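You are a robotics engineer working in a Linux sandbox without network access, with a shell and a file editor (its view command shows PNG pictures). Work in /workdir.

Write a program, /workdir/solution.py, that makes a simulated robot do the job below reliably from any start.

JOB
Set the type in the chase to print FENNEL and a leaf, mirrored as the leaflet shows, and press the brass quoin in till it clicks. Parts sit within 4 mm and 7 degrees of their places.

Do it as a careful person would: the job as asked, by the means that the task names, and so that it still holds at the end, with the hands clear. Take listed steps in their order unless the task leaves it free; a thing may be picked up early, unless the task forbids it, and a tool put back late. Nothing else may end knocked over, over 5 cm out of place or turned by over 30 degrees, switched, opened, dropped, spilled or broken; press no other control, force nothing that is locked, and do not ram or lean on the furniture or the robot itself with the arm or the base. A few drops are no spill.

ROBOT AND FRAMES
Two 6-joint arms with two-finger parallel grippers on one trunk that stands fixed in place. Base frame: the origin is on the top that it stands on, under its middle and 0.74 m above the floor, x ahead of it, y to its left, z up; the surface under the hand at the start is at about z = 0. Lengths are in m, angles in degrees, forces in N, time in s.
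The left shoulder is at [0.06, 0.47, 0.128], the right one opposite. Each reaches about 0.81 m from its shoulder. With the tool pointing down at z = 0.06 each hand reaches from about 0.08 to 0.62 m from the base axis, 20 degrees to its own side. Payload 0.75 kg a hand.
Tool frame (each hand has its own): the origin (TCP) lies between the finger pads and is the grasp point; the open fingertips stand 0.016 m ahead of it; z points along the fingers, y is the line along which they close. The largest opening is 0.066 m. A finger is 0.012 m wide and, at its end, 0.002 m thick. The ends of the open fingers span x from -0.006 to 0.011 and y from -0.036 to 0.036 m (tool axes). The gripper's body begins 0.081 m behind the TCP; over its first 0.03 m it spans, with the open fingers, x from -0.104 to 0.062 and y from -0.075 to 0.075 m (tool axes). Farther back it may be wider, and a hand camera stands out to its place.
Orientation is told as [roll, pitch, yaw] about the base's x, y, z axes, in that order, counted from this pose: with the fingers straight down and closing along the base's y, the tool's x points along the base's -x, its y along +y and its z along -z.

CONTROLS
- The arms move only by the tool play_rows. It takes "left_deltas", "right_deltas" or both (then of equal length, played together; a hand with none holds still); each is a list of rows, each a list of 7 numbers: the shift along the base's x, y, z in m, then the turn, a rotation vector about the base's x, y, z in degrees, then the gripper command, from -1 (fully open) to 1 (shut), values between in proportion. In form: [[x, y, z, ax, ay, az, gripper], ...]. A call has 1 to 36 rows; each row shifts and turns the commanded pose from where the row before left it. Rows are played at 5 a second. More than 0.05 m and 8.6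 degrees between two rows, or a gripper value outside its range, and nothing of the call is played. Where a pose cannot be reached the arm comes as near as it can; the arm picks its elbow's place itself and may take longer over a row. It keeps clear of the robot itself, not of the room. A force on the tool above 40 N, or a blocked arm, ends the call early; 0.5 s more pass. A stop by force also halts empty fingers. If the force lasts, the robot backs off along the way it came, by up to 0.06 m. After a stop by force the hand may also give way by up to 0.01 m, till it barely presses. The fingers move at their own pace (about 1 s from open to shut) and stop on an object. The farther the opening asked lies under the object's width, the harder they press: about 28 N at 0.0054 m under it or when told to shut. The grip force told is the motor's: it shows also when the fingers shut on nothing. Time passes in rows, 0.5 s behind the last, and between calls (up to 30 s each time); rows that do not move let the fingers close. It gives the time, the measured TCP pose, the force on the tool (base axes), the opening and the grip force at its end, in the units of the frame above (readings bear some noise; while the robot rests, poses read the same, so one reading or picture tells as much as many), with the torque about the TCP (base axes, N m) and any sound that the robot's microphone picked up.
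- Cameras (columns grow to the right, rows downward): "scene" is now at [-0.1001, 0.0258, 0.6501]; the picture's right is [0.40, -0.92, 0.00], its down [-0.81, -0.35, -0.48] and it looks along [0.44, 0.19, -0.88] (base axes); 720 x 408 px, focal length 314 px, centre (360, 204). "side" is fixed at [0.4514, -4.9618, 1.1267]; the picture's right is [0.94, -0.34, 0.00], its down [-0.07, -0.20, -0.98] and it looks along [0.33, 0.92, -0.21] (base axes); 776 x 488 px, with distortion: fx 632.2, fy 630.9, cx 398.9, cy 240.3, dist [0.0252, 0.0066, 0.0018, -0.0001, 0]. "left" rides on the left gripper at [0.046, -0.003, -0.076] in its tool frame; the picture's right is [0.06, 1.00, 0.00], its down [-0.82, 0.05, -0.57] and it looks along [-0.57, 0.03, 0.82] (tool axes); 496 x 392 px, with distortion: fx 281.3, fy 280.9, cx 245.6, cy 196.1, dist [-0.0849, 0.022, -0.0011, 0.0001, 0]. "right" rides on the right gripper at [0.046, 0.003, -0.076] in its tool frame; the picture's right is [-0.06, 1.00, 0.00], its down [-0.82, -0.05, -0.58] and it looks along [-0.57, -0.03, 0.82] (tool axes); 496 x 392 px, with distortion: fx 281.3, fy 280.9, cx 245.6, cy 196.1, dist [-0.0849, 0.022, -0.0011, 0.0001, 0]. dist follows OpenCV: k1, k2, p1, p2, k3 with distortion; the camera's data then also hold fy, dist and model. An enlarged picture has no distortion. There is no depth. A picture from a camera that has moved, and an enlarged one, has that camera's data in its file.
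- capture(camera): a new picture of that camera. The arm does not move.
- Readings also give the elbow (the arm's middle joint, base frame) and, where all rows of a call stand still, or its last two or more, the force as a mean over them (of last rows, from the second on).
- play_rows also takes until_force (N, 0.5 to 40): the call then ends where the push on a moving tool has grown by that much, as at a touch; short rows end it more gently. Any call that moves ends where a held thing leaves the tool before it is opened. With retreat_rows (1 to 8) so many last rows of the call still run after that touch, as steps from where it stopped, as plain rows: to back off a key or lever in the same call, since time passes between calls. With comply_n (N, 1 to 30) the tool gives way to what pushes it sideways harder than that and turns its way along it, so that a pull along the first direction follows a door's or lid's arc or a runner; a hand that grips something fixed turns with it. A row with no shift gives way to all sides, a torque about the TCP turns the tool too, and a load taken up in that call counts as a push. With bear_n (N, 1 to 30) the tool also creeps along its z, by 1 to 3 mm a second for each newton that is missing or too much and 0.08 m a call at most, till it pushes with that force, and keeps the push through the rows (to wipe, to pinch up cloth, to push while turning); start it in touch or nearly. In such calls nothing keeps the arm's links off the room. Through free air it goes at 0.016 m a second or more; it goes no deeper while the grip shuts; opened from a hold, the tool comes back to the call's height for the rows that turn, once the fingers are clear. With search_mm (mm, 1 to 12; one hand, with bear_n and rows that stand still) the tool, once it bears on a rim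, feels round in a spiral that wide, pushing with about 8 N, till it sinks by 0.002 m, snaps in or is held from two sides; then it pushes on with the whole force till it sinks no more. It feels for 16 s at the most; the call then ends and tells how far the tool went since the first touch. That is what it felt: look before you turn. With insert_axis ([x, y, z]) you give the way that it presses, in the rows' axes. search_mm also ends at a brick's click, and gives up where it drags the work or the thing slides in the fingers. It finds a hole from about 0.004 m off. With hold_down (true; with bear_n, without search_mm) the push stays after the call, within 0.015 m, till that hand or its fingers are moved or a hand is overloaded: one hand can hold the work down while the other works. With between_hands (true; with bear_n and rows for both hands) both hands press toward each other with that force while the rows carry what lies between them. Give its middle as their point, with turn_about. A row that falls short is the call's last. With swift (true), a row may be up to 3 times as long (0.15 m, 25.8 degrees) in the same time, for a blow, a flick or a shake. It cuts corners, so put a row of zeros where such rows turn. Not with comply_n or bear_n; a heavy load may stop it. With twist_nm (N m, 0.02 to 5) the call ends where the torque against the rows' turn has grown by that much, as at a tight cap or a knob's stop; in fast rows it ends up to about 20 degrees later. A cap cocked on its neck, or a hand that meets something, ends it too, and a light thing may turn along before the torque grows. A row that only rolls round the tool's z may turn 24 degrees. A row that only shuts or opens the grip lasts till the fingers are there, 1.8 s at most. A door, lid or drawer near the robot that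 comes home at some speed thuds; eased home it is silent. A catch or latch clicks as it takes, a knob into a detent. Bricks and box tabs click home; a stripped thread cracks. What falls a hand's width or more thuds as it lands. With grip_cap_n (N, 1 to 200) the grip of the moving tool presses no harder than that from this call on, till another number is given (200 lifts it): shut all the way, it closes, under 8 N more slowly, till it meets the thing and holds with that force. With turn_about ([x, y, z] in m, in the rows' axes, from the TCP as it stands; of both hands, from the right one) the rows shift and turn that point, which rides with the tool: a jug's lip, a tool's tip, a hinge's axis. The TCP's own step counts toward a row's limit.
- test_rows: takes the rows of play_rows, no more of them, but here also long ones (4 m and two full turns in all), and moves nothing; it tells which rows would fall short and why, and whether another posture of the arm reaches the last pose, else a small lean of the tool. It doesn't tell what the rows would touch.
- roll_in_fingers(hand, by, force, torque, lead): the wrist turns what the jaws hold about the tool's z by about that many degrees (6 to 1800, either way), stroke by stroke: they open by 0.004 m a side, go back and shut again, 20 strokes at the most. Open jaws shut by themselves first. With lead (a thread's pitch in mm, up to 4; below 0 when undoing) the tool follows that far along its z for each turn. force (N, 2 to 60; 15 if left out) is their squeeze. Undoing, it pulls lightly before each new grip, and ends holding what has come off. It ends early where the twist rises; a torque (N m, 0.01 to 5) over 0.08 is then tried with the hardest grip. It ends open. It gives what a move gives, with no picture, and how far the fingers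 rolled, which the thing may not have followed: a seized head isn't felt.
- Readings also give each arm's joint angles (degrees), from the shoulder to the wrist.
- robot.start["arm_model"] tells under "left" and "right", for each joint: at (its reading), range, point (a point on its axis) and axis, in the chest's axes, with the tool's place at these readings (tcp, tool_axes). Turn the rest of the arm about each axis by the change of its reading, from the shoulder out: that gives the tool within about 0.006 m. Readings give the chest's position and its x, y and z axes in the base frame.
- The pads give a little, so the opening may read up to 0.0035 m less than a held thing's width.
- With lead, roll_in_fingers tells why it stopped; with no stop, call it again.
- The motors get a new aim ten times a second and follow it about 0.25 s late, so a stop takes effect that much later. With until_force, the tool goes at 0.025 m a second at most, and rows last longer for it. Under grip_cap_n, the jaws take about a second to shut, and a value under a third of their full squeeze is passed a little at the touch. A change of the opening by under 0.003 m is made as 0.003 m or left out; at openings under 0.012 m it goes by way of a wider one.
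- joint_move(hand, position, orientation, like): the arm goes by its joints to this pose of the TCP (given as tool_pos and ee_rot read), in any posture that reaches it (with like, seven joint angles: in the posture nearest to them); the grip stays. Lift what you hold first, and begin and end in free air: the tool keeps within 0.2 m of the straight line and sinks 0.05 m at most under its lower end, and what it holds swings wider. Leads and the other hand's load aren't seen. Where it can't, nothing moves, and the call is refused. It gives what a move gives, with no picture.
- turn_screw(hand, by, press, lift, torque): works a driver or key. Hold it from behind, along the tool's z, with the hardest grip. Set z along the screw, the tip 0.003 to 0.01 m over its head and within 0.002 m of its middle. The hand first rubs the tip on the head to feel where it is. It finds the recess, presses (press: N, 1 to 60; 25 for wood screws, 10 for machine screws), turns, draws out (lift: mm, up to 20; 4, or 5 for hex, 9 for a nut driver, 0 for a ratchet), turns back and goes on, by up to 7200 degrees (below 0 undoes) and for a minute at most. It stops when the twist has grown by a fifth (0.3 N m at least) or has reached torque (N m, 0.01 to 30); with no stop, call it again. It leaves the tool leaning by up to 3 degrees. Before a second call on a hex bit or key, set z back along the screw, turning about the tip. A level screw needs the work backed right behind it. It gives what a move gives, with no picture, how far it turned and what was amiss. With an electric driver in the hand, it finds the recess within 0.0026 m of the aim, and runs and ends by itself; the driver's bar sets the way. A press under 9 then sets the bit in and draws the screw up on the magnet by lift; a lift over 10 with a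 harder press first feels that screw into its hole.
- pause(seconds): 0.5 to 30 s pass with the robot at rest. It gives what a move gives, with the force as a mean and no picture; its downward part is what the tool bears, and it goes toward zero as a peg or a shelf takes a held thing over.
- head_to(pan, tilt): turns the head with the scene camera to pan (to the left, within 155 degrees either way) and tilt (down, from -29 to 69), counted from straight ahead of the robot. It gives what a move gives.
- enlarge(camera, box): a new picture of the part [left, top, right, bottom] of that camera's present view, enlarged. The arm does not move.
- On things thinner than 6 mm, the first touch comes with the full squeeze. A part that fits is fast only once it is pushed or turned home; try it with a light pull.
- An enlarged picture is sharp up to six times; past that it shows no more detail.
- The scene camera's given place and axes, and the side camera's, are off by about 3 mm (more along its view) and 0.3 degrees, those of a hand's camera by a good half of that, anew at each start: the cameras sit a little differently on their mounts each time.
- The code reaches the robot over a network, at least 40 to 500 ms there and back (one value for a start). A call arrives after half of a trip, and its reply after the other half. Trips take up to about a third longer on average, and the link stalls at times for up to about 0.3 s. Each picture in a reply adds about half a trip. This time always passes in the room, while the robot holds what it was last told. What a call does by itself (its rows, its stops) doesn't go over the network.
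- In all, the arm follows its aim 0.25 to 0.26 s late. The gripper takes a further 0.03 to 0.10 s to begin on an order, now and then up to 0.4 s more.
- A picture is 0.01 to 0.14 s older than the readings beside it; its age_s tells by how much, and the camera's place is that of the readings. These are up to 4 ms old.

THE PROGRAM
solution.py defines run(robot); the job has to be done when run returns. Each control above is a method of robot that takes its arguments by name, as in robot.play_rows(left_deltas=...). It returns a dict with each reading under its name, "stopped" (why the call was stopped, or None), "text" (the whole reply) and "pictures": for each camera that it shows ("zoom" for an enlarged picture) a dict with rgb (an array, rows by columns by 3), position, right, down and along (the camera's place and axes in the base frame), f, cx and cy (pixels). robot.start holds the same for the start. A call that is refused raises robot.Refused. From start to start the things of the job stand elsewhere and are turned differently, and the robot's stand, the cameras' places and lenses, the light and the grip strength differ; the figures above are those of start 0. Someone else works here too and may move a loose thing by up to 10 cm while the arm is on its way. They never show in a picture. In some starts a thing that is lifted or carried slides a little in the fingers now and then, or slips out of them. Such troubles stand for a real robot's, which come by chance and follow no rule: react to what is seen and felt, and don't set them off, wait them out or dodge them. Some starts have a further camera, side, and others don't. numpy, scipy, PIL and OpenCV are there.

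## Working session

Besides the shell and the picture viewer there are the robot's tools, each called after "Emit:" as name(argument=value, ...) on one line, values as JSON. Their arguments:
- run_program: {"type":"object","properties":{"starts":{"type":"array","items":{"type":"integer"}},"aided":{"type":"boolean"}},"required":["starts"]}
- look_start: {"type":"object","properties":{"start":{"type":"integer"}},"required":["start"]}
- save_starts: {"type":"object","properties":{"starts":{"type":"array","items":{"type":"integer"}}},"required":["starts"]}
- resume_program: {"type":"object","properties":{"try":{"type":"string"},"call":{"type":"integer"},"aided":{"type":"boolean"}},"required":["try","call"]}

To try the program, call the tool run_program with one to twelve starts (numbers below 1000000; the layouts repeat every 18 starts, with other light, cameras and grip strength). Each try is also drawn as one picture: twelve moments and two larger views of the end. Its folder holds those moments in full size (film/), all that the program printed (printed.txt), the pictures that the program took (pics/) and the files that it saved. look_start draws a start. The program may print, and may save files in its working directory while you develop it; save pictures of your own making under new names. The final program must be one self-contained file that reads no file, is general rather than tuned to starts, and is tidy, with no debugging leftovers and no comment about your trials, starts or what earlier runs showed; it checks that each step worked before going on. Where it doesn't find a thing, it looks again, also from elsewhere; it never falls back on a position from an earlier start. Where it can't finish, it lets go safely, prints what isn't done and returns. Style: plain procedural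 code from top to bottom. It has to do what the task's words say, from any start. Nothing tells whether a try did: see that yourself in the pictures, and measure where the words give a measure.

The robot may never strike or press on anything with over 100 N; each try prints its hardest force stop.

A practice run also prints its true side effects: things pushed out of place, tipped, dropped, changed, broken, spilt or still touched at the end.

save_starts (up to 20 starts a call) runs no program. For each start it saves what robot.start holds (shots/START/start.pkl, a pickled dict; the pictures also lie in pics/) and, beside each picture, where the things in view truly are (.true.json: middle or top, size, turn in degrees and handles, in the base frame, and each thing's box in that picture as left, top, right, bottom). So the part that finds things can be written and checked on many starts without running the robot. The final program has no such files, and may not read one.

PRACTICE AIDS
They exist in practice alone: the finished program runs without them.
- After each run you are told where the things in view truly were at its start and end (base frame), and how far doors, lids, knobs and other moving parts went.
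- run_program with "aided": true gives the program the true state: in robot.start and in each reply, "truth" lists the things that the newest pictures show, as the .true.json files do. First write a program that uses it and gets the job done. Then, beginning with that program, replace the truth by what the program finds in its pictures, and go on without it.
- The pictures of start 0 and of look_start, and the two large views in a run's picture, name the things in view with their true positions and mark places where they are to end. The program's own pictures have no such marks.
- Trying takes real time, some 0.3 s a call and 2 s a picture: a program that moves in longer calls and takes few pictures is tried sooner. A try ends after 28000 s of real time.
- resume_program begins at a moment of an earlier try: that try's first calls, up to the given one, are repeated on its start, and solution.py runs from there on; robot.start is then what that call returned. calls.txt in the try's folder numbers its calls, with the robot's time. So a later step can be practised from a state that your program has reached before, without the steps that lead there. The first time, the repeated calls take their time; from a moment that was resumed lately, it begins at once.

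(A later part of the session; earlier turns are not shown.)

Emit:
run_program(starts=[9], aided=true)

```text
start 9: the program ran to its end; ended at 4 s after 12 calls; force stops 0; side effects: none; picture: runs/002_start9/film.png
truly, at the start (base frame, m): leaf ornament block middle [0.28, 0.376, 0.012], turned -14.0 degrees; letter l block middle [0.306, -0.149, 0.012], turned -2.0 degrees; letter e block middle [0.317, -0.085, 0.012], turned -69.0 degrees; letter n block middle [0.203, 0.495, 0.012], turned -52.0 degrees; letter n block middle [0.196, 0.358, 0.012], turned -3.0 degrees; letter e block middle [0.143, 0.006, 0.012], turned 163.0 degrees; letter f block middle [0.117, 0.297, 0.012], turned 140.0 degrees; brass quoin middle [0.152, -0.151, 0.01], turned 131.0 degrees; yard calathea middle [0.623, -0.455, 0.095], turned -111.0 degrees; letter t block middle [0.32, 0.22, 0.012], turned -90.0 degrees; leaflet middle [0.533, 0.178, 0.133], turned -101.0 degrees; type chase middle [0.225, 0.15, 0.011], turned -90.0 degrees; letter h block middle [0.32, 0.08, 0.012], turned -90.0 degrees
truly, at the end (base frame, m): leaf ornament block middle [0.28, 0.376, 0.012], turned -14.0 degrees; letter l block middle [0.306, -0.149, 0.012], turned -2.0 degrees; letter e block middle [0.317, -0.085, 0.012], turned -69.0 degrees; letter n block middle [0.203, 0.495, 0.012], turned -52.0 degrees; letter n block middle [0.196, 0.358, 0.012], turned -3.0 degrees; letter e block middle [0.143, 0.006, 0.012], turned 163.0 degrees; letter f block middle [0.117, 0.297, 0.012], turned 140.0 degrees; brass quoin middle [0.152, -0.151, 0.01], turned 131.0 degrees; yard calathea middle [0.623, -0.455, 0.095], turned -111.0 degrees; letter t block middle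 [0.32, 0.22, 0.012], turned -90.0 degrees; leaflet middle [0.533, 0.178, 0.133], turned -101.0 degrees; type chase middle [0.225, 0.15, 0.011], turned -90.0 degrees; letter h block middle [0.32, 0.08, 0.012], turned -90.0 degrees
y': 180.0, 'age_s': 0.037, 'rgb': (408, 720, 3)}
9.07 times; it has an f, cx and cy of its own {'position': array([-0.0813,  0.0209,  0.6712]), 'right': array([ 0.2572, -0.9664,  0.    ]), 'down': array([-0.6822, -0.1815, -0.7083]), 'along': array([ 0.6845,  0.1822, -0.7059]), 'f': 2447.7, 'cx': 97.1, 'cy': 108.8, 'age_s': 0.03, 'rgb': (408, 720, 3)}
9.07 times; it has an f, cx and cy of its own {'position': array([-0.0813,  0.0209,  0.6712]), 'right': array([ 0.2572, -0.9664,  0.    ]), 'down': array([-0.6822, -0.1815, -0.7083]), 'along': array([ 0.6845,  0.1822, -0.7059]), 'f': 2447.7, 'cx': 659.2, 'cy': 217.6, 'age_s': 0.046, 'rgb': (408, 720, 3)}
6.80 times; it has an f, cx and cy of its own {'position': array([-0.0813,  0.0209,  0.6712]), 'right': array([ 0.2572, -0.9664,  0.    ]), 'down': array([-0.6822, -0.1815, -0.7083]), 'along': array([ 0.6845,  0.1822, -0.7059]), 'f': 1835.7, 'cx': 530.0, 'cy': 360.4, 'age_s': 0.039, 'rgb': (408, 720, 3)}
6.80 times; it has an f, cx and cy of its own {'position': array([-0.0813,  0.0209,  0.6712]), 'right': array([ 0.2572, -0.9664,  0.    ]), 'down': array([-0.6822, -0.1815, -0.7083]), 'along': array([ 0.6845,  0.1822, -0.7059]), 'f': 1835.7, 'cx': 183.2, 'cy': 299.2, 'age_s': 0.022, 'rgb': (408, 720, 3)}
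6.80 times; it has an f, cx and cy of its own {'position': array([-0.0813,  0.0209,  0.6712]), 'right': array([ 0.2572, -0.9664,  0.    ]), 'down': array([-0.6822, -0.1815, -0.7083]), 'along': array([ 0.6845,  0.1822, -0.7059]), 'f': 1835.7, 'cx': 509.6, 'cy': 537.2, 'age_s': 0.038, 'rgb': (408, 720, 3)}
6.80 times; it has an f, cx and cy of its own {'position': array([-0.0813,  0.0209,  0.6712]), 'right': array([ 0.2572, -0.9664,  0.    ]), 'down': array([-0.6822, -0.1815, -0.7083]), 'along': array([ 0.6845,  0.1822, -0.7059]), 'f': 1835.7, 'cx': 156.0, 'cy': 482.8, 'age_s': 0.031, 'rgb': (408, 720, 3)}
4.53 times; it has an f, cx and cy of its own {'position': array([-0.0813,  0.0209,  0.6712]), 'right': array([ 0.2572, -0.9664,  0.    ]), 'down': array([-0.6822, -0.1815, -0.7083]), 'along': array([ 0.6845,  0.1822, -0.7059]), 'f': 1223.8, 'cx': 441.6, 'cy': -208.5, 'age_s': 0.048, 'rgb': (408, 720, 3)}
10.74 times; it has an f, cx and cy of its own {'position': array([-0.0813,  0.0209,  0.6712]), 'right': array([ 0.2572, -0.9664,  0.    ]), 'down': array([-0.6822, -0.1815, -0.7083]), 'along': array([ 0.6845,  0.1822, -0.7059]), 'f': 2898.5, 'cx': -735.2, 'cy': -1449.5, 'age_s': 0.031, 'rgb': (408, 720, 3)}
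```

```bash
cd /workdir; ls -R runs/002_start9 | head -70; cat runs/002_start9/calls.txt; python3 -c "
from PIL import Image; import numpy as np,glob
f=sorted(glob.glob('runs/002_start9/pics/*zoom*.png'))
ims=[np.array(Image.open(x))[:,:,:3] for x in f]
Image.fromarray(np.vstack([np.hstack(ims[2*i:2*i+2]) for i in range(5)])).save('/tmp/a.png')
"
```

```text
runs/002_start9:
calls.txt
film
film.png
pics
printed.txt
solution.py

runs/002_start9/film:
00_0s.png
01_0s.png
02_0s.png
03_2s.png
04_2s.png
05_2s.png
06_2s.png
07_2s.png
08_2s.png
09_4s.png
10_4s.png
11_4s.png

runs/002_start9/pics:
000_left.json
000_left.png
000_right.json
000_right.png
000_scene.json
000_scene.png
000_side.json
000_side.png
002_scene.json
002_scene.png
003_zoom.json
003_zoom.png
004_zoom.json
004_zoom.png
005_zoom.json
005_zoom.png
006_zoom.json
006_zoom.png
007_zoom.json
007_zoom.png
008_zoom.json
008_zoom.png
009_zoom.json
009_zoom.png
010_zoom.json
010_zoom.png
011_zoom.json
011_zoom.png
012_zoom.json
012_zoom.png
1 1.4 s head_to
2 1.5 s capture
3 1.8 s enlarge
4 2.0 s enlarge
5 2.3 s enlarge
6 2.5 s enlarge
7 2.8 s enlarge
8 3.1 s enlarge
9 3.3 s enlarge
10 3.6 s enlarge
11 3.8 s enlarge
12 4.1 s enlarge
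```

View /tmp/a.png

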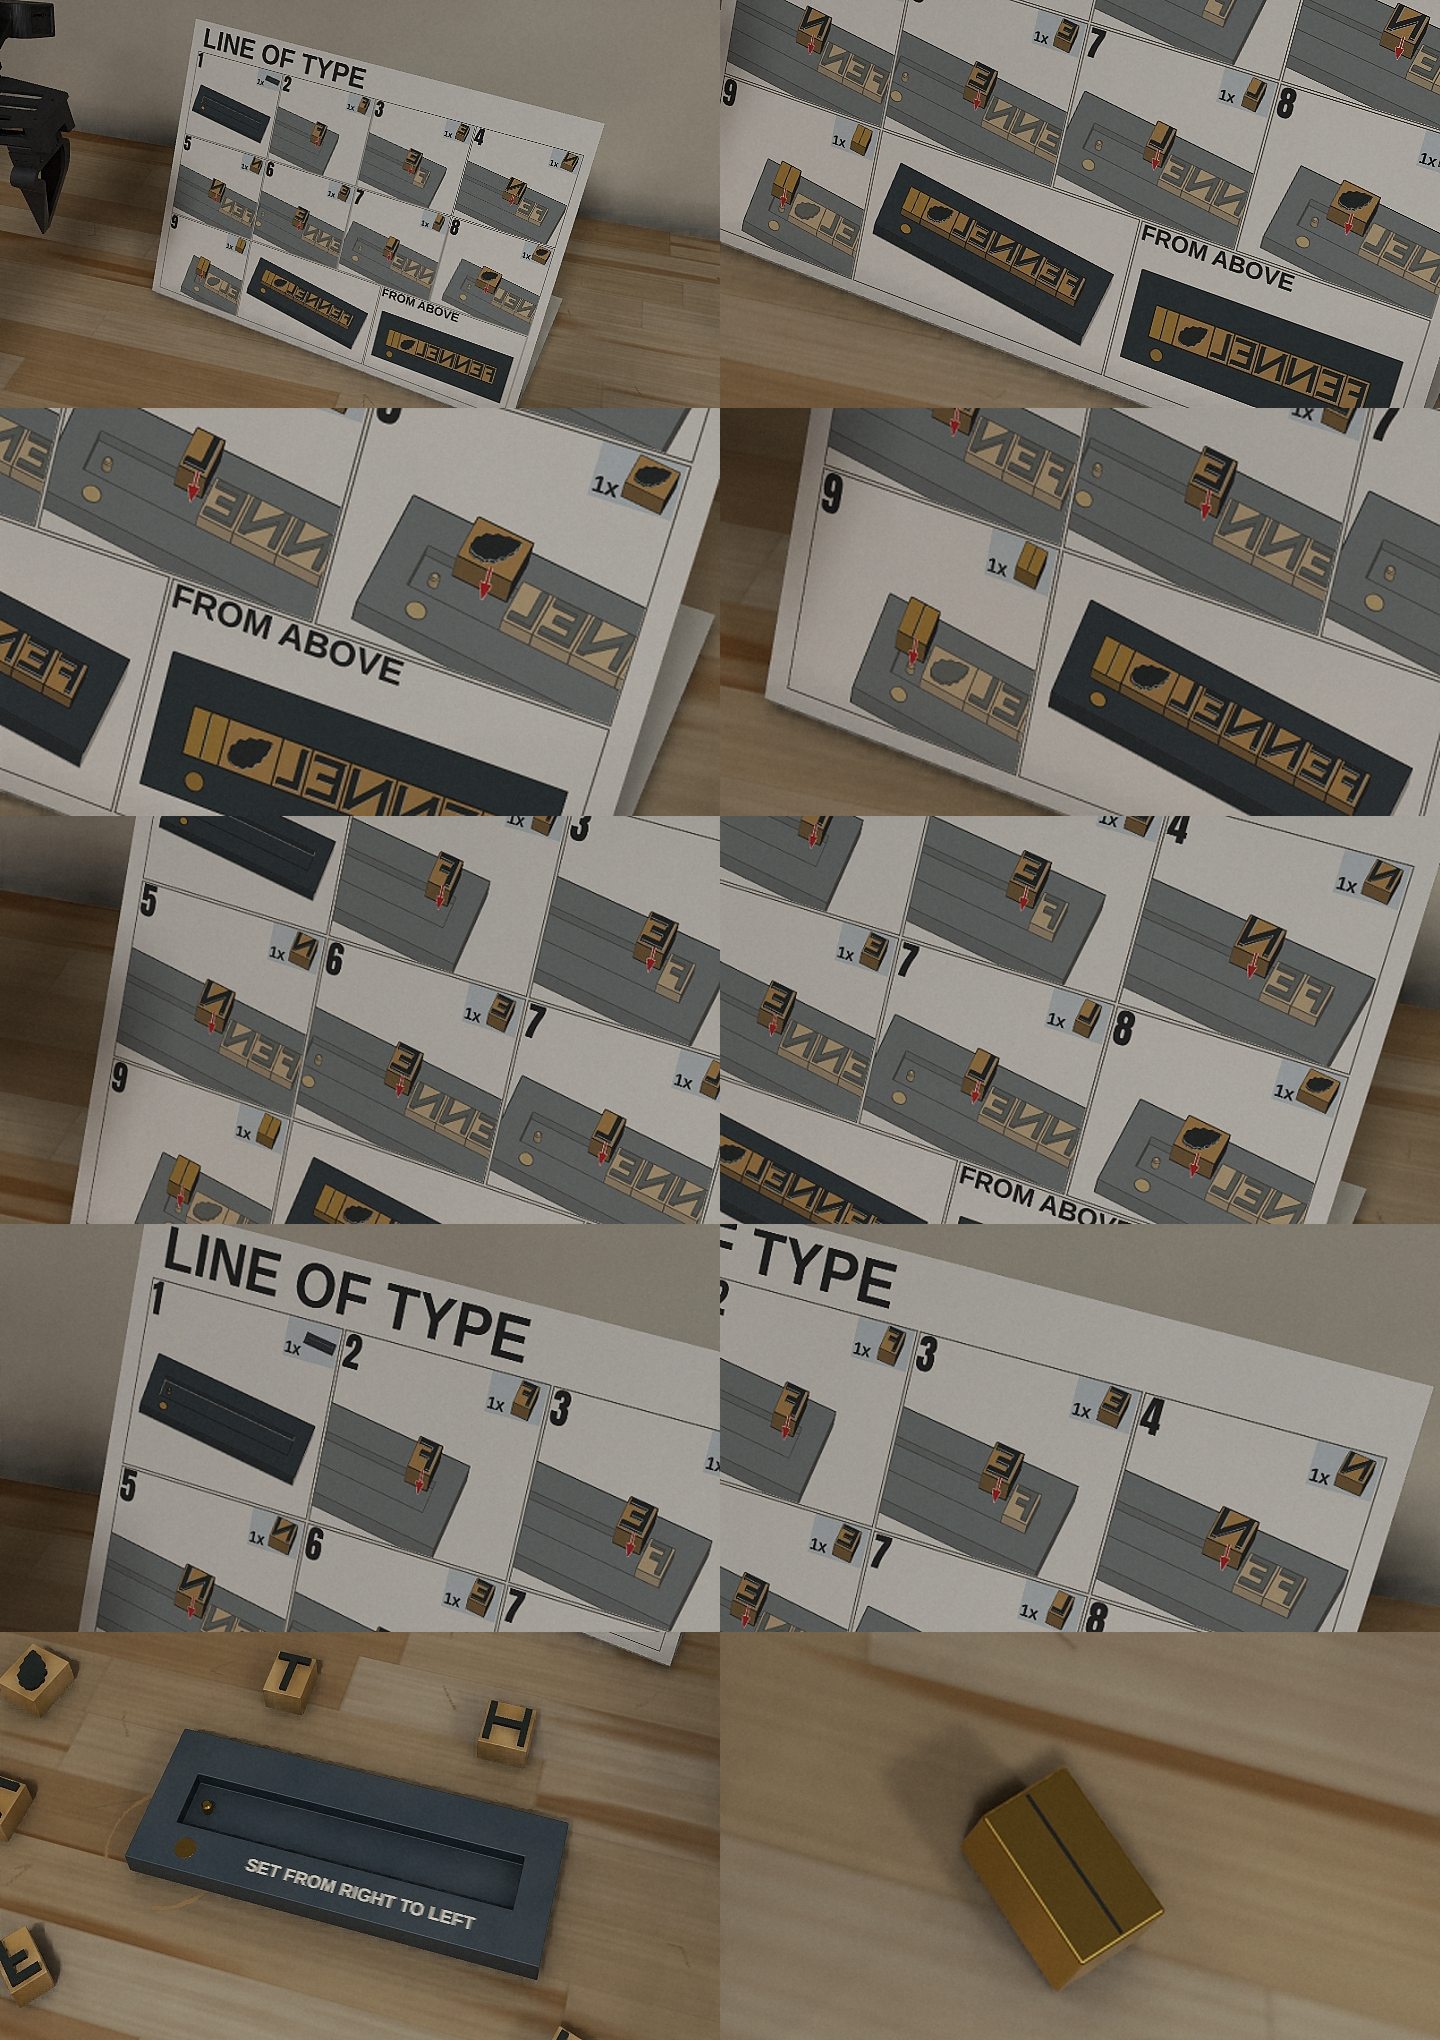

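View /workdir/runs/002_start9/film.png

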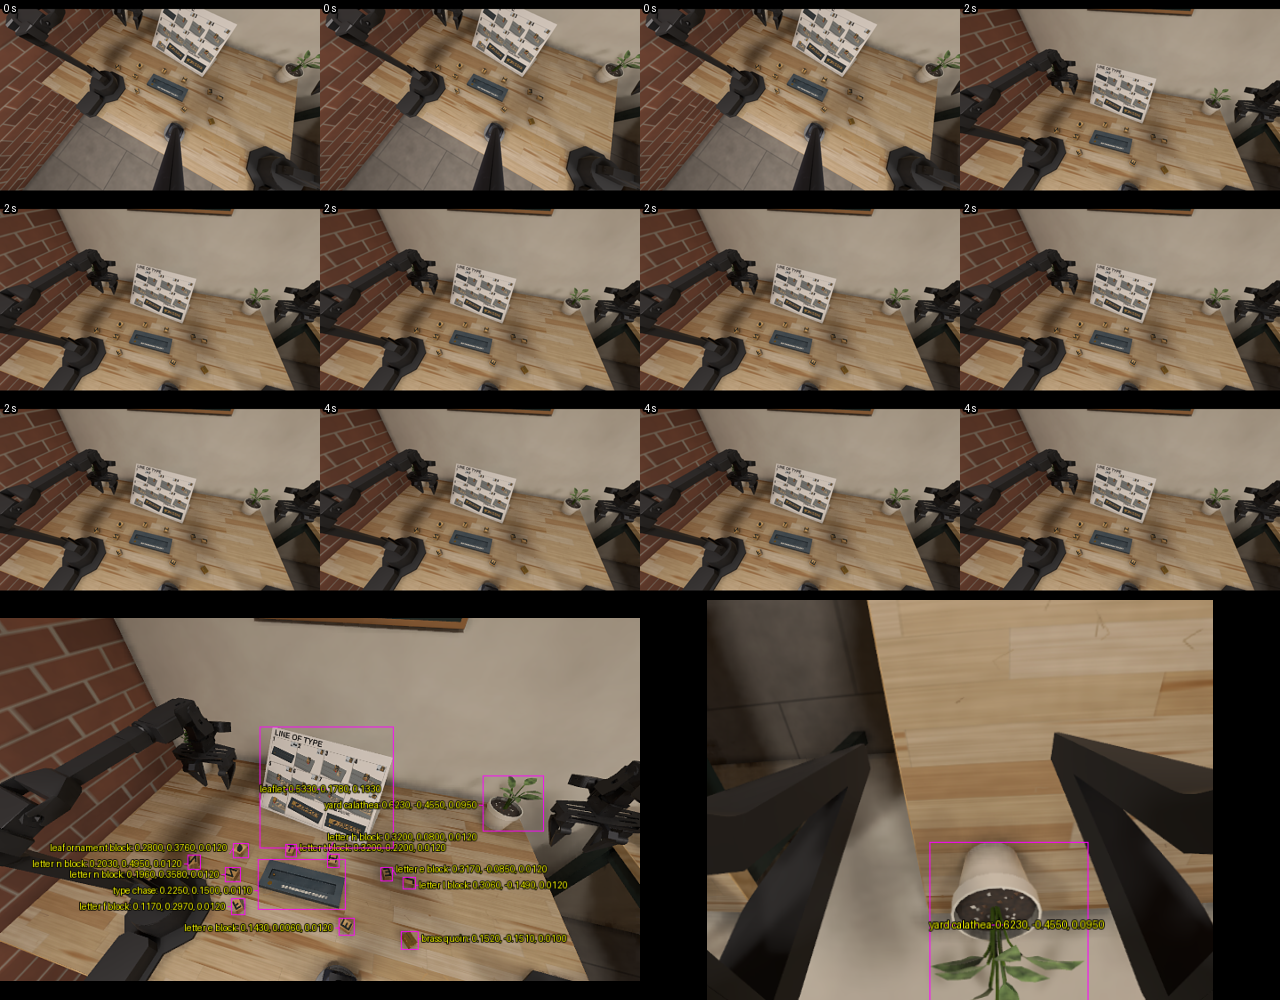

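```bash
cd /workdir; cat > solution.py <<'EOF'
import numpy as np, pickle, time
from scipy.spatial.transform import Rotation as Rot
def run(robot):
    st={'r':robot.start}
    def pose(h):
        r=st['r']; return np.array(r[h+'_tool_pos']), Rot.from_euler('xyz',r[h+'_ee_rot'],degrees=True)
    def rows(h,d,rv,g=-1,n=None,**k):
        n=n or max(1,int(np.ceil(max(np.linalg.norm(d)/0.03,np.linalg.norm(rv)/8))))
        R=[[*(np.array(d)/n),*(np.array(rv)/n),g]]*n
        t=time.time()
        r=robot.play_rows(**{h+'_deltas':[list(map(float,x)) for x in R]},**k); st['r']=r
        print(np.round(d,4),np.round(rv,1),'->',r['clock'],r[h+'_tool_pos'],r[h+'_ee_rot'],r[h+'_wrist_force'],r['stopped'],list(r.get('pictures',{})))
        return r
    def goto(h,p,e):
        p0,R0=pose(h)
        return rows(h,np.array(p)-p0,(Rot.from_euler('xyz',e,degrees=True)*R0.inv()).as_rotvec(degrees=True))
    r=goto('left',[0.225,0.15,0.12],[0,0,-90])
    print(r['text']); print(r.keys()); print(r.get('truth'))
    for i in range(2): rows('left',[0,0,0],[0,0,0])
    for ax in range(3):
        for s in (1,1,1,1,1,1,-1,-1,-1,-1,-1,-1):
            d=np.zeros(3); d[ax]=s*0.001
            rows('left',d,[0,0,0])
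    z=robot.capture(camera='left'); print(z['text'], z.keys())
    z=robot.enlarge(camera='left',box=[124,0,372,196]); print(z['text'])
EOF
```

```text
(no output)
```

Emit:
run_program(starts=[9], aided=true)

```text
start 9: the program ran to its end; ended at 37 s after 41 calls; force stops 0; side effects: none; picture: runs/003_start9/film.png
truly, at the start (base frame, m): leaf ornament block middle [0.28, 0.376, 0.012], turned -14.0 degrees; letter l block middle [0.306, -0.149, 0.012], turned -2.0 degrees; letter e block middle [0.317, -0.085, 0.012], turned -69.0 degrees; letter n block middle [0.203, 0.495, 0.012], turned -52.0 degrees; letter n block middle [0.196, 0.358, 0.012], turned -3.0 degrees; letter e block middle [0.143, 0.006, 0.012], turned 163.0 degrees; letter f block middle [0.117, 0.297, 0.012], turned 140.0 degrees; brass quoin middle [0.152, -0.151, 0.01], turned 131.0 degrees; yard calathea middle [0.623, -0.455, 0.095], turned -111.0 degrees; letter t block middle [0.32, 0.22, 0.012], turned -90.0 degrees; leaflet middle [0.533, 0.178, 0.133], turned -101.0 degrees; type chase middle [0.225, 0.15, 0.011], turned -90.0 degrees; letter h block middle [0.32, 0.08, 0.012], turned -90.0 degrees
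truly, at the end (base frame, m): leaf ornament block middle [0.28, 0.376, 0.012], turned -14.0 degrees; letter l block middle [0.306, -0.149, 0.012], turned -2.0 degrees; letter e block middle [0.317, -0.085, 0.012], turned -69.0 degrees; letter n block middle [0.203, 0.495, 0.012], turned -52.0 degrees; letter n block middle [0.196, 0.358, 0.012], turned -3.0 degrees; letter e block middle [0.143, 0.006, 0.012], turned 163.0 degrees; letter f block middle [0.117, 0.297, 0.012], turned 140.0 degrees; brass quoin middle [0.152, -0.151, 0.01], turned 131.0 degrees; type chase middle [0.225, 0.15, 0.011], turned -90.0 degrees; letter h block middle [0.32, 0.08, 0.012], turned -90.0 degrees; letter t block middle [0.32, 0.22, 0.012], turned -90.0 degrees; yard calathea middle [0.623, -0.455, 0.095], turned -111.0 degrees; leaflet middle [0.533, 0.178, 0.133], turned -101.0 degrees
0.6, 0.3, -90.1] [3.6, -6.0, 3.6] None []
[0.    0.001 0.   ] [0 0 0] -> 17.9 [0.2239, 0.1528, 0.1167] [-0.7, 0.5, -90.1] [4.1, -6.9, 3.1] None []
[0.    0.001 0.   ] [0 0 0] -> 18.8 [0.2237, 0.1537, 0.1162] [-0.7, 0.6, -90.1] [2.8, -8.2, 3.8] None []
[0.    0.001 0.   ] [0 0 0] -> 19.6 [0.224, 0.1554, 0.1149] [-0.8, 0.8, -89.9] [4.3, -11.1, 2.5] None []
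[0.    0.001 0.   ] [0 0 0] -> 20.5 [0.224, 0.1559, 0.1146] [-0.9, 0.8, -89.9] [6.0, -10.5, 1.9] None []
[ 0.    -0.001  0.   ] [0 0 0] -> 21.4 [0.224, 0.1559, 0.1142] [-0.9, 0.8, -89.9] [3.0, -7.5, 1.4] None []
[ 0.    -0.001  0.   ] [0 0 0] -> 22.2 [0.224, 0.1559, 0.1142] [-0.9, 0.8, -89.9] [2.0, -3.6, 0.1] None []
[ 0.    -0.001  0.   ] [0 0 0] -> 23.1 [0.224, 0.1559, 0.1143] [-0.8, 0.8, -89.9] [1.9, -3.5, -0.4] None []
[ 0.    -0.001  0.   ] [0 0 0] -> 24.0 [0.224, 0.1554, 0.1147] [-0.8, 0.7, -90.0] [-2.4, 5.5, -3.6] None []
[ 0.    -0.001  0.   ] [0 0 0] -> 24.9 [0.2242, 0.1552, 0.115] [-0.8, 0.7, -90.0] [-1.6, 4.8, -4.7] None []
[ 0.    -0.001  0.   ] [0 0 0] -> 25.7 [0.2241, 0.1546, 0.1156] [-0.7, 0.6, -90.0] [-2.7, 6.5, -4.0] None []
[0.    0.    0.001] [0 0 0] -> 26.6 [0.2239, 0.1541, 0.116] [-0.7, 0.5, -90.1] [-1.8, 5.1, -3.5] None []
[0.    0.    0.001] [0 0 0] -> 27.5 [0.2239, 0.1537, 0.1166] [-0.7, 0.5, -90.1] [-2.4, 6.2, -4.9] None []
[0.    0.    0.001] [0 0 0] -> 28.4 [0.224, 0.153, 0.1183] [-0.7, 0.5, -90.1] [-0.3, 3.7, -4.8] None []
[0.    0.    0.001] [0 0 0] -> 29.2 [0.2237, 0.1529, 0.1185] [-0.7, 0.5, -90.1] [-1.2, 4.5, -4.7] None []
[0.    0.    0.001] [0 0 0] -> 30.1 [0.2233, 0.1531, 0.1186] [-0.7, 0.6, -90.1] [-1.8, 5.0, -6.4] None []
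[0.    0.    0.001] [0 0 0] -> 31.0 [0.2234, 0.1528, 0.1198] [-0.7, 0.6, -90.1] [-2.6, 4.5, -5.9] None []
[ 0.     0.    -0.001] [0 0 0] -> 31.8 [0.2236, 0.1524, 0.1202] [-0.7, 0.6, -90.1] [-3.3, 5.9, -4.6] None []
[ 0.     0.    -0.001] [0 0 0] -> 32.7 [0.2236, 0.1523, 0.1203] [-0.7, 0.5, -90.1] [-0.7, 1.3, -2.8] None []
[ 0.     0.    -0.001] [0 0 0] -> 33.6 [0.2233, 0.1521, 0.1202] [-0.7, 0.5, -90.1] [0.8, 0.8, 0.2] None []
[ 0.     0.    -0.001] [0 0 0] -> 34.5 [0.2241, 0.1512, 0.1201] [-0.5, 0.2, -90.1] [1.0, -2.3, 2.0] None []
[ 0.     0.    -0.001] [0 0 0] -> 35.3 [0.2243, 0.1508, 0.12] [-0.5, 0.1, -90.1] [1.3, -3.6, 4.1] None []
[ 0.     0.    -0.001] [0 0 0] -> 36.2 [0.2244, 0.1504, 0.12] [-0.4, 0.0, -90.1] [0.3, -1.6, 3.7] None []
taken dict_keys(['stopped', 'text', 'taken', 'truth', 'pictures'])
1.88 times; it has an f, cx and cy of its own
```

```bash
cd /workdir; cut -c1-200 runs/003_start9/printed.txt | head -48; ls runs/003_start9/pics; python3 -c "
from PIL import Image; import numpy as np,glob
f=sorted(glob.glob('runs/003_start9/pics/04*.png'))
ims=[np.array(Image.open(x))[:,:,:3] for x in f]
Image.fromarray(np.hstack(ims)).save('/tmp/a.png')
"
```

```text
[-0.1043 -0.2663 -0.1292] [ -0.3  -0.3 -89.9] -> 3.0 [0.2237, 0.1555, 0.1207] [-0.6, 0.3, -89.4] [-4.6, 8.4, -2.0] None []
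clock: 3.0
left_tool_pos: [0.2237, 0.1555, 0.1207]
left_ee_rot: [-0.6, 0.3, -89.4]
left_wrist_force: [-4.6, 8.4, -2.0]
left_moment: [0.33, 0.15, 0.02]
left_opening: 0.0661
left_gripper_force: 0.1
left_joint angles: [62.3, 3.0, 0.0, 107.4, 0.4, 70.2, -27.3]
left_elbow: [0.0951, 0.404, 0.4251]
right_tool_pos: [0.396, -0.4697, 0.2041]
right_ee_rot: [0.0, 0.6, 0.2]
right_wrist_force: [3.4, 0.3, 2.2]
right_moment: [-0.02, 0.17, -0.01]
right_opening: 0.0661
right_gripper_force: 0.0
right_joint angles: [0.1, -3.8, 0.0, 99.1, 0.0, 85.4, -0.2]
right_elbow: [0.1001, -0.4699, 0.4309]
left joints allow a turn about the tool's z of: [140.0, -200.0]
chest position: [-0.0, -0.0001, 0.128]
chest axes: [[1.0, 0.0, 0.0], [0.0, 1.0, 0.0], [0.0, 0.0, 1.0]]
head pan, tilt: [28.0, 67.2]
dict_keys(['stopped', 'text', 'clock', 'left_tool_pos', 'left_ee_rot', 'left_wrist_force', 'left_moment', 'left_opening', 'left_gripper_force', 'left_joint angles', 'left_elbow', 'right_tool_pos', 'ri
[{'name': 'leaf ornament block', 'centre': [0.28, 0.376, 0.012], 'size': [0.033, 0.03, 0.023], 'yaw': -14.0, 'tilt': 0, 'foot_top_z': [0.0, 0.023]}, {'name': 'letter l block', 'centre': [0.306, -0.149
[0 0 0] [0 0 0] -> 3.9 [0.2236, 0.1545, 0.1205] [-0.5, 0.2, -89.7] [-3.8, 9.8, -0.6] None []
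[0 0 0] [0 0 0] -> 4.8 [0.2237, 0.1543, 0.1206] [-0.5, 0.2, -89.7] [-4.2, 9.1, -0.1] None []
[0.001 0.    0.   ] [0 0 0] -> 5.7 [0.2238, 0.1541, 0.1207] [-0.5, 0.2, -89.7] [-2.7, 8.1, -0.1] None []
[0.001 0.    0.   ] [0 0 0] -> 6.5 [0.2239, 0.1535, 0.1198] [-0.5, 0.2, -89.9] [-5.7, 8.2, -0.3] None []
[0.001 0.    0.   ] [0 0 0] -> 7.4 [0.2252, 0.154, 0.1196] [-0.5, 0.2, -89.9] [-6.2, 10.1, -1.9] None []
[0.001 0.    0.   ] [0 0 0] -> 8.3 [0.2256, 0.1537, 0.1195] [-0.5, 0.2, -89.9] [-6.0, 9.6, -1.3] None []
[0.001 0.    0.   ] [0 0 0] -> 9.2 [0.2272, 0.1533, 0.1202] [-0.4, 0.0, -90.0] [-5.9, 10.4, -2.4] None []
[0.001 0.    0.   ] [0 0 0] -> 10.0 [0.2286, 0.1525, 0.1196] [-0.5, 0.1, -90.0] [-6.5, 9.8, -1.5] None []
[-0.001  0.     0.   ] [0 0 0] -> 10.9 [0.2287, 0.1524, 0.1197] [-0.4, 0.0, -90.0] [-2.5, 4.9, -0.1] None []
[-0.001  0.     0.   ] [0 0 0] -> 11.8 [0.2287, 0.1522, 0.1197] [-0.4, 0.0, -90.0] [-2.4, 5.2, 0.6] None []
[-0.001  0.     0.   ] [0 0 0] -> 12.6 [0.2278, 0.1517, 0.1199] [-0.4, 0.0, -90.1] [0.7, 1.0, 1.4] None []
[-0.001  0.     0.   ] [0 0 0] -> 13.5 [0.2267, 0.1512, 0.1195] [-0.4, 0.0, -90.1] [-0.3, 1.0, 1.0] None []
[-0.001  0.     0.   ] [0 0 0] -> 14.4 [0.2264, 0.1511, 0.1194] [-0.4, 0.0, -90.1] [3.0, -3.0, 2.4] None []
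[-0.001  0.     0.   ] [0 0 0] -> 15.3 [0.225, 0.1505, 0.1195] [-0.5, 0.1, -90.1] [3.0, -1.2, 1.2] None []
[0.    0.001 0.   ] [0 0 0] -> 16.1 [0.2247, 0.1509, 0.119] [-0.5, 0.1, -90.1] [2.6, -6.1, 3.7] None []
[0.    0.001 0.   ] [0 0 0] -> 17.0 [0.2242, 0.1519, 0.118] [-0.6, 0.3, -90.1] [3.6, -6.0, 3.6] None []
[0.    0.001 0.   ] [0 0 0] -> 17.9 [0.2239, 0.1528, 0.1167] [-0.7, 0.5, -90.1] [4.1, -6.9, 3.1] None []
[0.    0.001 0.   ] [0 0 0] -> 18.8 [0.2237, 0.1537, 0.1162] [-0.7, 0.6, -90.1] [2.8, -8.2, 3.8] None []
[0.    0.001 0.   ] [0 0 0] -> 19.6 [0.224, 0.1554, 0.1149] [-0.8, 0.8, -89.9] [4.3, -11.1, 2.5] None []
[0.    0.001 0.   ] [0 0 0] -> 20.5 [0.224, 0.1559, 0.1146] [-0.9, 0.8, -89.9] [6.0, -10.5, 1.9] None []
[ 0.    -0.001  0.   ] [0 0 0] -> 21.4 [0.224, 0.1559, 0.1142] [-0.9, 0.8, -89.9] [3.0, -7.5, 1.4] None []
[ 0.    -0.001  0.   ] [0 0 0] -> 22.2 [0.224, 0.1559, 0.1142] [-0.9, 0.8, -89.9] [2.0, -3.6, 0.1] None []
[ 0.    -0.001  0.   ] [0 0 0] -> 23.1 [0.224, 0.1559, 0.1143] [-0.8, 0.8, -89.9] [1.9, -3.5, -0.4] None []
[ 0.    -0.001  0.   ] [0 0 0] -> 24.0 [0.224, 0.1554, 0.1147] [-0.8, 0.7, -90.0] [-2.4, 5.5, -3.6] None []
000_left.json
000_left.png
000_right.json
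000_right.png
000_scene.json
000_scene.png
000_side.json
000_side.png
046_left.json
046_left.png
047_zoom.json
047_zoom.pngTraceback (most recent call last):
  File "<string>", line 5, in <module>
    Image.fromarray(np.hstack(ims)).save('/tmp/a.png')
                    ~~~~~~~~~^^^^^
    return _nx.concatenate(arrs, 1, dtype=dtype, casting=casting)
           ~~~~~~~~~~~~~~~^^^^^^^^^^^^^^^^^^^^^^^^^^^^^^^^^^^^^^^
ValueError: all the input array dimensions except for the concatenation axis must match exactly, but along dimension 0, the array at index 0 has size 392 and the array at index 1 has size 388
```

View /tmp/a.png

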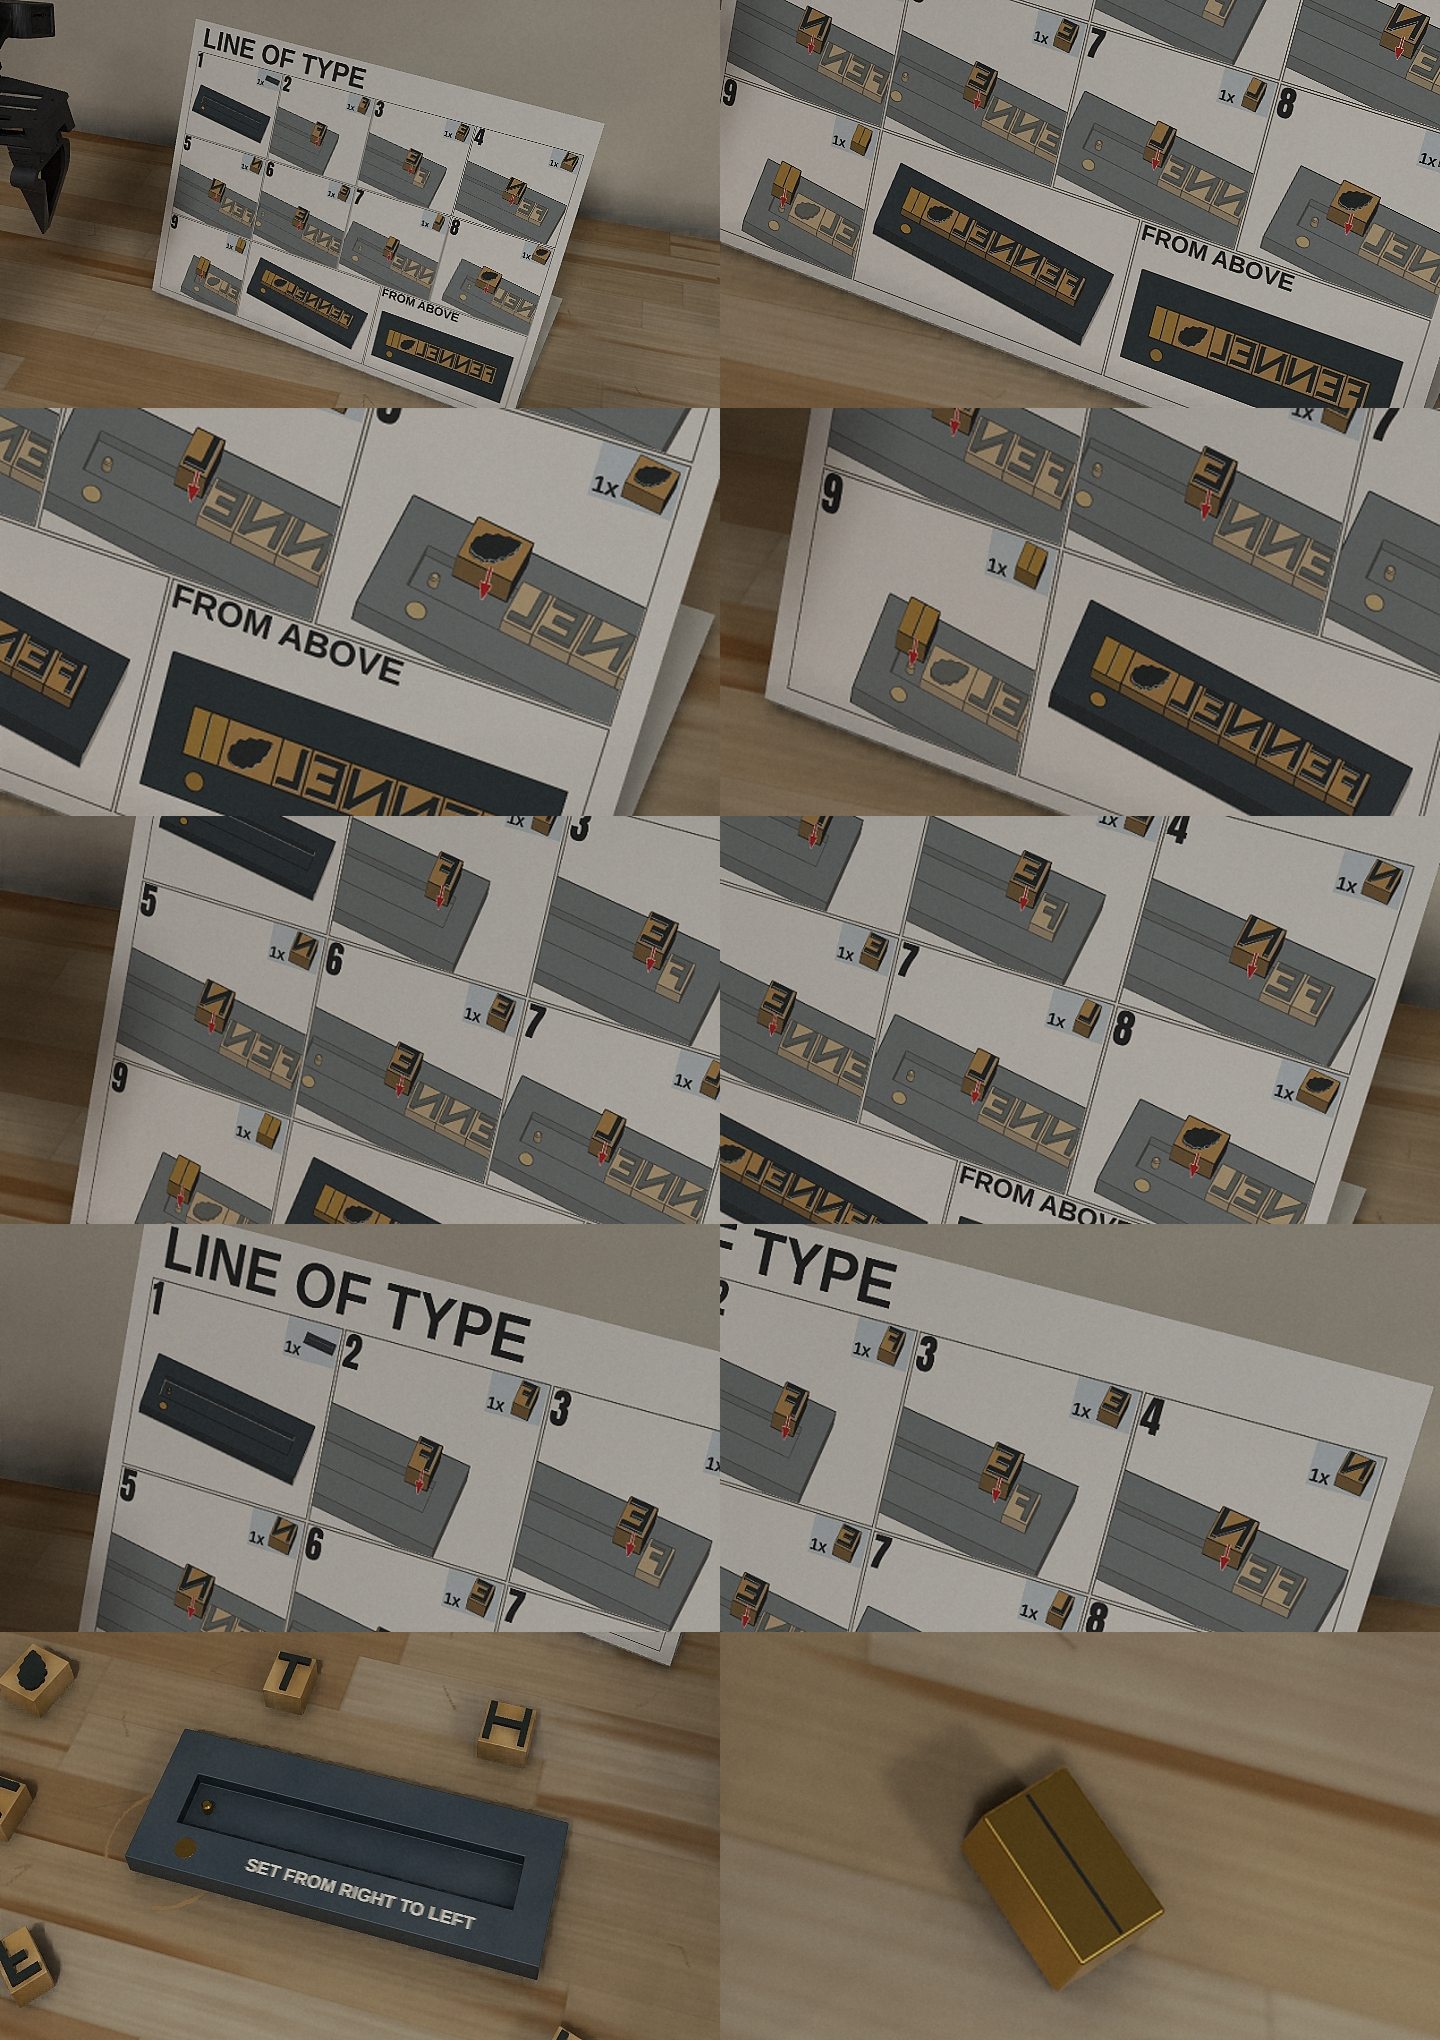

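```bash
cd /workdir; mkdir -p dev; cat > dev/mont.py <<'EOF'
import sys,glob,numpy as np
from PIL import Image, ImageDraw
def montage(items,out='/tmp/a.png',cols=3,w=None,labels=None):
    ims=[Image.open(x).convert('RGB') if isinstance(x,str) else Image.fromarray(x) for x in items]
    if w: ims=[i.resize((w,int(i.height*w/i.width)),Image.LANCZOS) for i in ims]
    W=max(i.width for i in ims);H=max(i.height for i in ims)
    cols=min(cols,len(ims)); rows=-(-len(ims)//cols)
    M=Image.new('RGB',(W*cols,H*rows))
    for k,i in enumerate(ims):
        M.paste(i,(W*(k%cols),H*(k//cols)))
        l=labels[k] if labels else (items[k].split('/')[-1] if isinstance(items[k],str) else '')
        ImageDraw.Draw(M).text((W*(k%cols)+3,H*(k//cols)+2),str(l),fill=(0,255,255))
    M.save(out)
if __name__=='__main__':
    cols=int(sys.argv[1]); w=int(sys.argv[2])
    montage(sys.argv[3:],cols=cols,w=w or None)
EOF
python3 dev/mont.py 2 0 runs/003_start9/pics/04*.png; cat runs/003_start9/pics/04*.json
```

```text
{"position": [0.2225, 0.1973, 0.1954], "right": [0.9983, 0.0584, -0.0073], "down": [0.052, -0.8155, 0.5764], "along": [0.0277, -0.5758, -0.8171], "f": 281.3, "cx": 245.6, "cy": 196.1, "fy": 280.9, "dist": [-0.0849, 0.022, -0.0011, 0.0001, 0], "model": "radial", "age_s": 0.049}{"position": [0.2225, 0.1974, 0.1953], "right": [0.9983, 0.0584, -0.0074], "down": [0.052, -0.8156, 0.5763], "along": [0.0277, -0.5757, -0.8172], "f": 528.2, "cx": 243.1, "cy": 387.8, "age_s": 0.022}
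```

View /tmp/a.png

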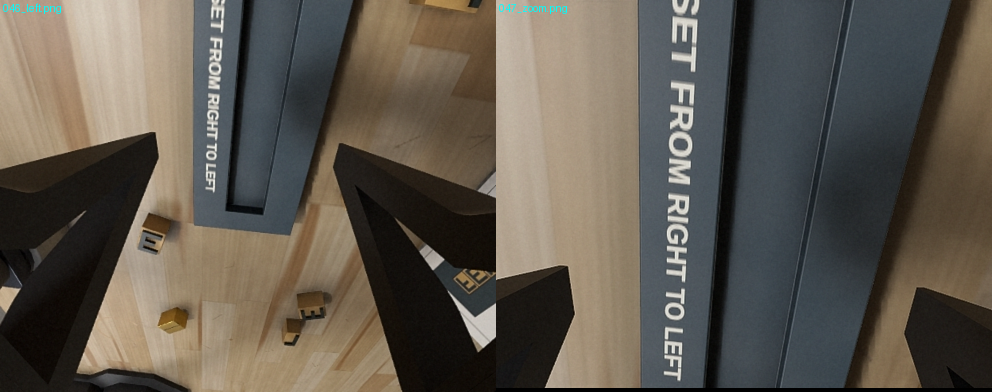

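```bash
cd /workdir; cat > dev/base.py <<'EOF'
import numpy as np, pickle, time
from scipy.spatial.transform import Rotation as Rot
ST={}
LOG=[]
def pose(h):
    r=ST['r']; return np.array(r[h+'_tool_pos']), Rot.from_euler('xyz',r[h+'_ee_rot'],degrees=True)
def play(h,R,**k):
    for i in range(0,len(R),36):
        r=ST['robot'].play_rows(**{h+'_deltas':[list(map(float,x)) for x in R[i:i+36]]},**k); ST['r']=r
        if r['stopped']: print('stopped',r['stopped'])
    return r
def rows(h,d,rv,g=-1,n=None,**k):
    n=n or max(1,int(np.ceil(max(np.linalg.norm(d)/0.03,np.linalg.norm(rv)/8))))
    return play(h,[[*(np.array(d)/n),*(np.array(rv)/n),g]]*n,**k)
def goto(h,p,e,g=-1):
    p0,R0=pose(h); r=ST['r']
    sy=0.47 if h=='left' else -0.47
    az=lambda q:np.degrees(np.arctan2(q[1]-sy,q[0]-0.06))
    w=lambda a:(a+180)%360-180
    y0=r[h+'_ee_rot'][2]
    dy=w(e[2]-az(p))+az(p)-(w(y0-az(p0))+az(p0))
    R1=Rot.from_euler('xyz',e,degrees=True)
    rest=(R1*(Rot.from_euler('z',dy,degrees=True)*R0).inv()).as_rotvec(degrees=True)
    r=rows(h,np.array(p)-p0,[0,0,dy],g)
    if np.linalg.norm(rest)>1.5: r=rows(h,[0,0,0],rest,g)
    return rows(h,[0,0,0],[0,0,0],g)
def snap(h,tag,box=None):
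    robot=ST['robot']
    z=robot.capture(camera=h) if box is None else robot.enlarge(camera=h,box=[int(b) for b in box])
    p=list(z['pictures'].values())[0]
    LOG.append(dict(tag=tag,hand=h,pic=p,read={k:v for k,v in ST['r'].items() if k not in('pictures','truth','text')}))
    return p
def proj(p,X):
    d=np.array(X)-p['position']
    return p['cx']+p['f']*d@p['right']/(d@p['along']), p['cy']+p['f']*d@p['down']/(d@p['along'])
def save(): pickle.dump(dict(log=LOG,truth=ST['robot'].start.get('truth'),model=ST['robot'].start['arm_model']),open('data.pkl','wb'))
EOF
cat dev/base.py > solution.py; cat >> solution.py <<'EOF'
def run(robot):
    ST['robot']=robot; ST['r']=robot.start
    T=robot.start['truth']
    ch=[t for t in T if 'chase' in t['name']][0]['centre']
    x,y=ch[:2]
    for k,(p,e) in enumerate([([x,y+0.09,0.16],[0,0,-90]),([x,y+0.07,0.09],[0,0,-90]),([x,y+0.05,0.05],[0,0,-90]),([x,y,0.05],[0,0,-90]),([x,y-0.08,0.05],[0,0,-90]),
        ([x,y-0.08,0.05],[0,0,0]),([x,y,0.14],[0,0,0]),([x,y+0.08,0.05],[0,0,0]),([x,y+0.08,0.05],[0,0,90]),([x,y-0.04,0.14],[0,0,90]),([x,y+0.08,0.05],[0,0,-170]),([x,y-0.08,0.05],[0,0,-170])]):
        goto('left',p,e); snap('left',f'chase{k}'); snap('left',f'chase{k}z',[123,0,371,196])
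    for t in T:
        if 'block' in t['name'] or 'quoin' in t['name']:
            c=t['centre']; h='left' if c[1]>-0.03 else 'right'
            o='left' if h=='right' else 'right'
            p0,_=pose(o)
            if abs(p0[1])<0.3:
                goto(o,[0.33,0.45 if o=='left' else -0.45,0.2],[0,0,0])
            p0,_=pose(h); goto(h,[p0[0],p0[1],0.12],[0,0,ST['r'][h+'_ee_rot'][2]])
            yaw=t['yaw']
            a=np.radians(yaw)
            goto(h,[c[0]+0.025*np.cos(a),c[1]+0.025*np.sin(a),0.12],[0,0,yaw])
            goto(h,[c[0]+0.025*np.cos(a),c[1]+0.025*np.sin(a),0.05],[0,0,yaw])
            print(t['name'],c,yaw,ST['r'][h+'_tool_pos'],ST['r'][h+'_ee_rot'])
            p=snap(h,t['name']); u,v=proj(p,c); v=max(v,76)
            snap(h,t['name']+'z',[u-95,v-75,u+95,v+75])
    save()
EOF
```

```text
(no output)
```

Emit:
run_program(starts=[0], aided=true)

```text
start 0: the program ran to its end; ended at 174 s after 148 calls; force stops 0; side effects: none; picture: runs/004_start0/film.png
truly, at the start (base frame, m): leaf ornament block middle [0.218, 0.495, 0.012], turned -62.0 degrees; letter l block middle [0.37, -0.02, 0.012], turned 46.0 degrees; letter e block middle [0.278, -0.056, 0.012], turned 100.0 degrees; letter n block middle [0.366, 0.346, 0.012], turned 100.0 degrees; letter n block middle [0.104, 0.241, 0.012], turned 7.0 degrees; letter e block middle [0.229, -0.168, 0.012], turned -57.0 degrees; letter f block middle [0.33, 0.477, 0.012], turned -45.0 degrees; brass quoin middle [0.225, -0.099, 0.01], turned 19.0 degrees; letter t block middle [0.37, 0.22, 0.012], turned -90.0 degrees; yard calathea middle [0.673, -0.455, 0.095], turned -111.0 degrees; leaflet middle [0.576, 0.268, 0.133], turned -99.0 degrees;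 type chase middle [0.275, 0.15, 0.011], turned -90.0 degrees; letter h block middle [0.37, 0.08, 0.012], turned -90.0 degrees
truly, at the end (base frame, m): leaf ornament block middle [0.218, 0.495, 0.012], turned -62.0 degrees; letter l block middle [0.37, -0.02, 0.012], turned 46.0 degrees; letter e block middle [0.278, -0.056, 0.012], turned 100.0 degrees; letter n block middle [0.366, 0.346, 0.012], turned 100.0 degrees; letter n block middle [0.104, 0.241, 0.012], turned 7.0 degrees; letter e block middle [0.229, -0.168, 0.012], turned -57.0 degrees; letter f block middle [0.33, 0.477, 0.012], turned -45.0 degrees; brass quoin middle [0.225, -0.099, 0.01], turned 19.0 degrees; letter h block middle [0.37, 0.08, 0.012], turned -90.0 degrees; type chase middle [0.275, 0.15, 0.011], turned -90.0 degrees; letter t block middle [0.37, 0.22, 0.012], turned -90.0 degrees; leaflet middle [0.576, 0.268, 0.133], turned -99.0 degrees; yard calathea middle [0.673, -0.455, 0.095], turned -111.0 degrees
leaf ornament block [0.218, 0.495, 0.012] -62.0 [0.2279, 0.4752, 0.051] [0.6, -0.2, -61.6]
letter l block [0.37, -0.02, 0.012] 46.0 [0.3845, 0.0017, 0.0309] [2.9, -0.9, 46.2]
letter e block [0.278, -0.056, 0.012] 100.0 [0.2758, -0.03, 0.0536] [0.2, -0.2, 99.7]
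letter n block [0.366, 0.346, 0.012] 100.0 [0.3634, 0.3686, 0.0552] [0.1, -1.1, 99.9]
letter n block [0.104, 0.241, 0.012] 7.0 [0.13, 0.243, 0.0566] [-1.7, 0.9, 7.0]
letter e block [0.229, -0.168, 0.012] -57.0 [0.2435, -0.1849, 0.053] [-0.3, -0.7, -57.0]
letter f block [0.33, 0.477, 0.012] -45.0 [0.352, 0.4593, 0.0531] [-0.2, 0.3, -45.1]
brass quoin [0.225, -0.099, 0.01] 19.0 [0.2494, -0.0893, 0.0532] [-0.2, -0.3, 19.1]
letter t block [0.37, 0.22, 0.012] -90.0 [0.3694, 0.1937, 0.0588] [1.1, -1.3, -89.8]
letter h block [0.37, 0.08, 0.012] -90.0 [0.3711, 0.0547, 0.0515] [-0.1, 0.2, -90.1]
```

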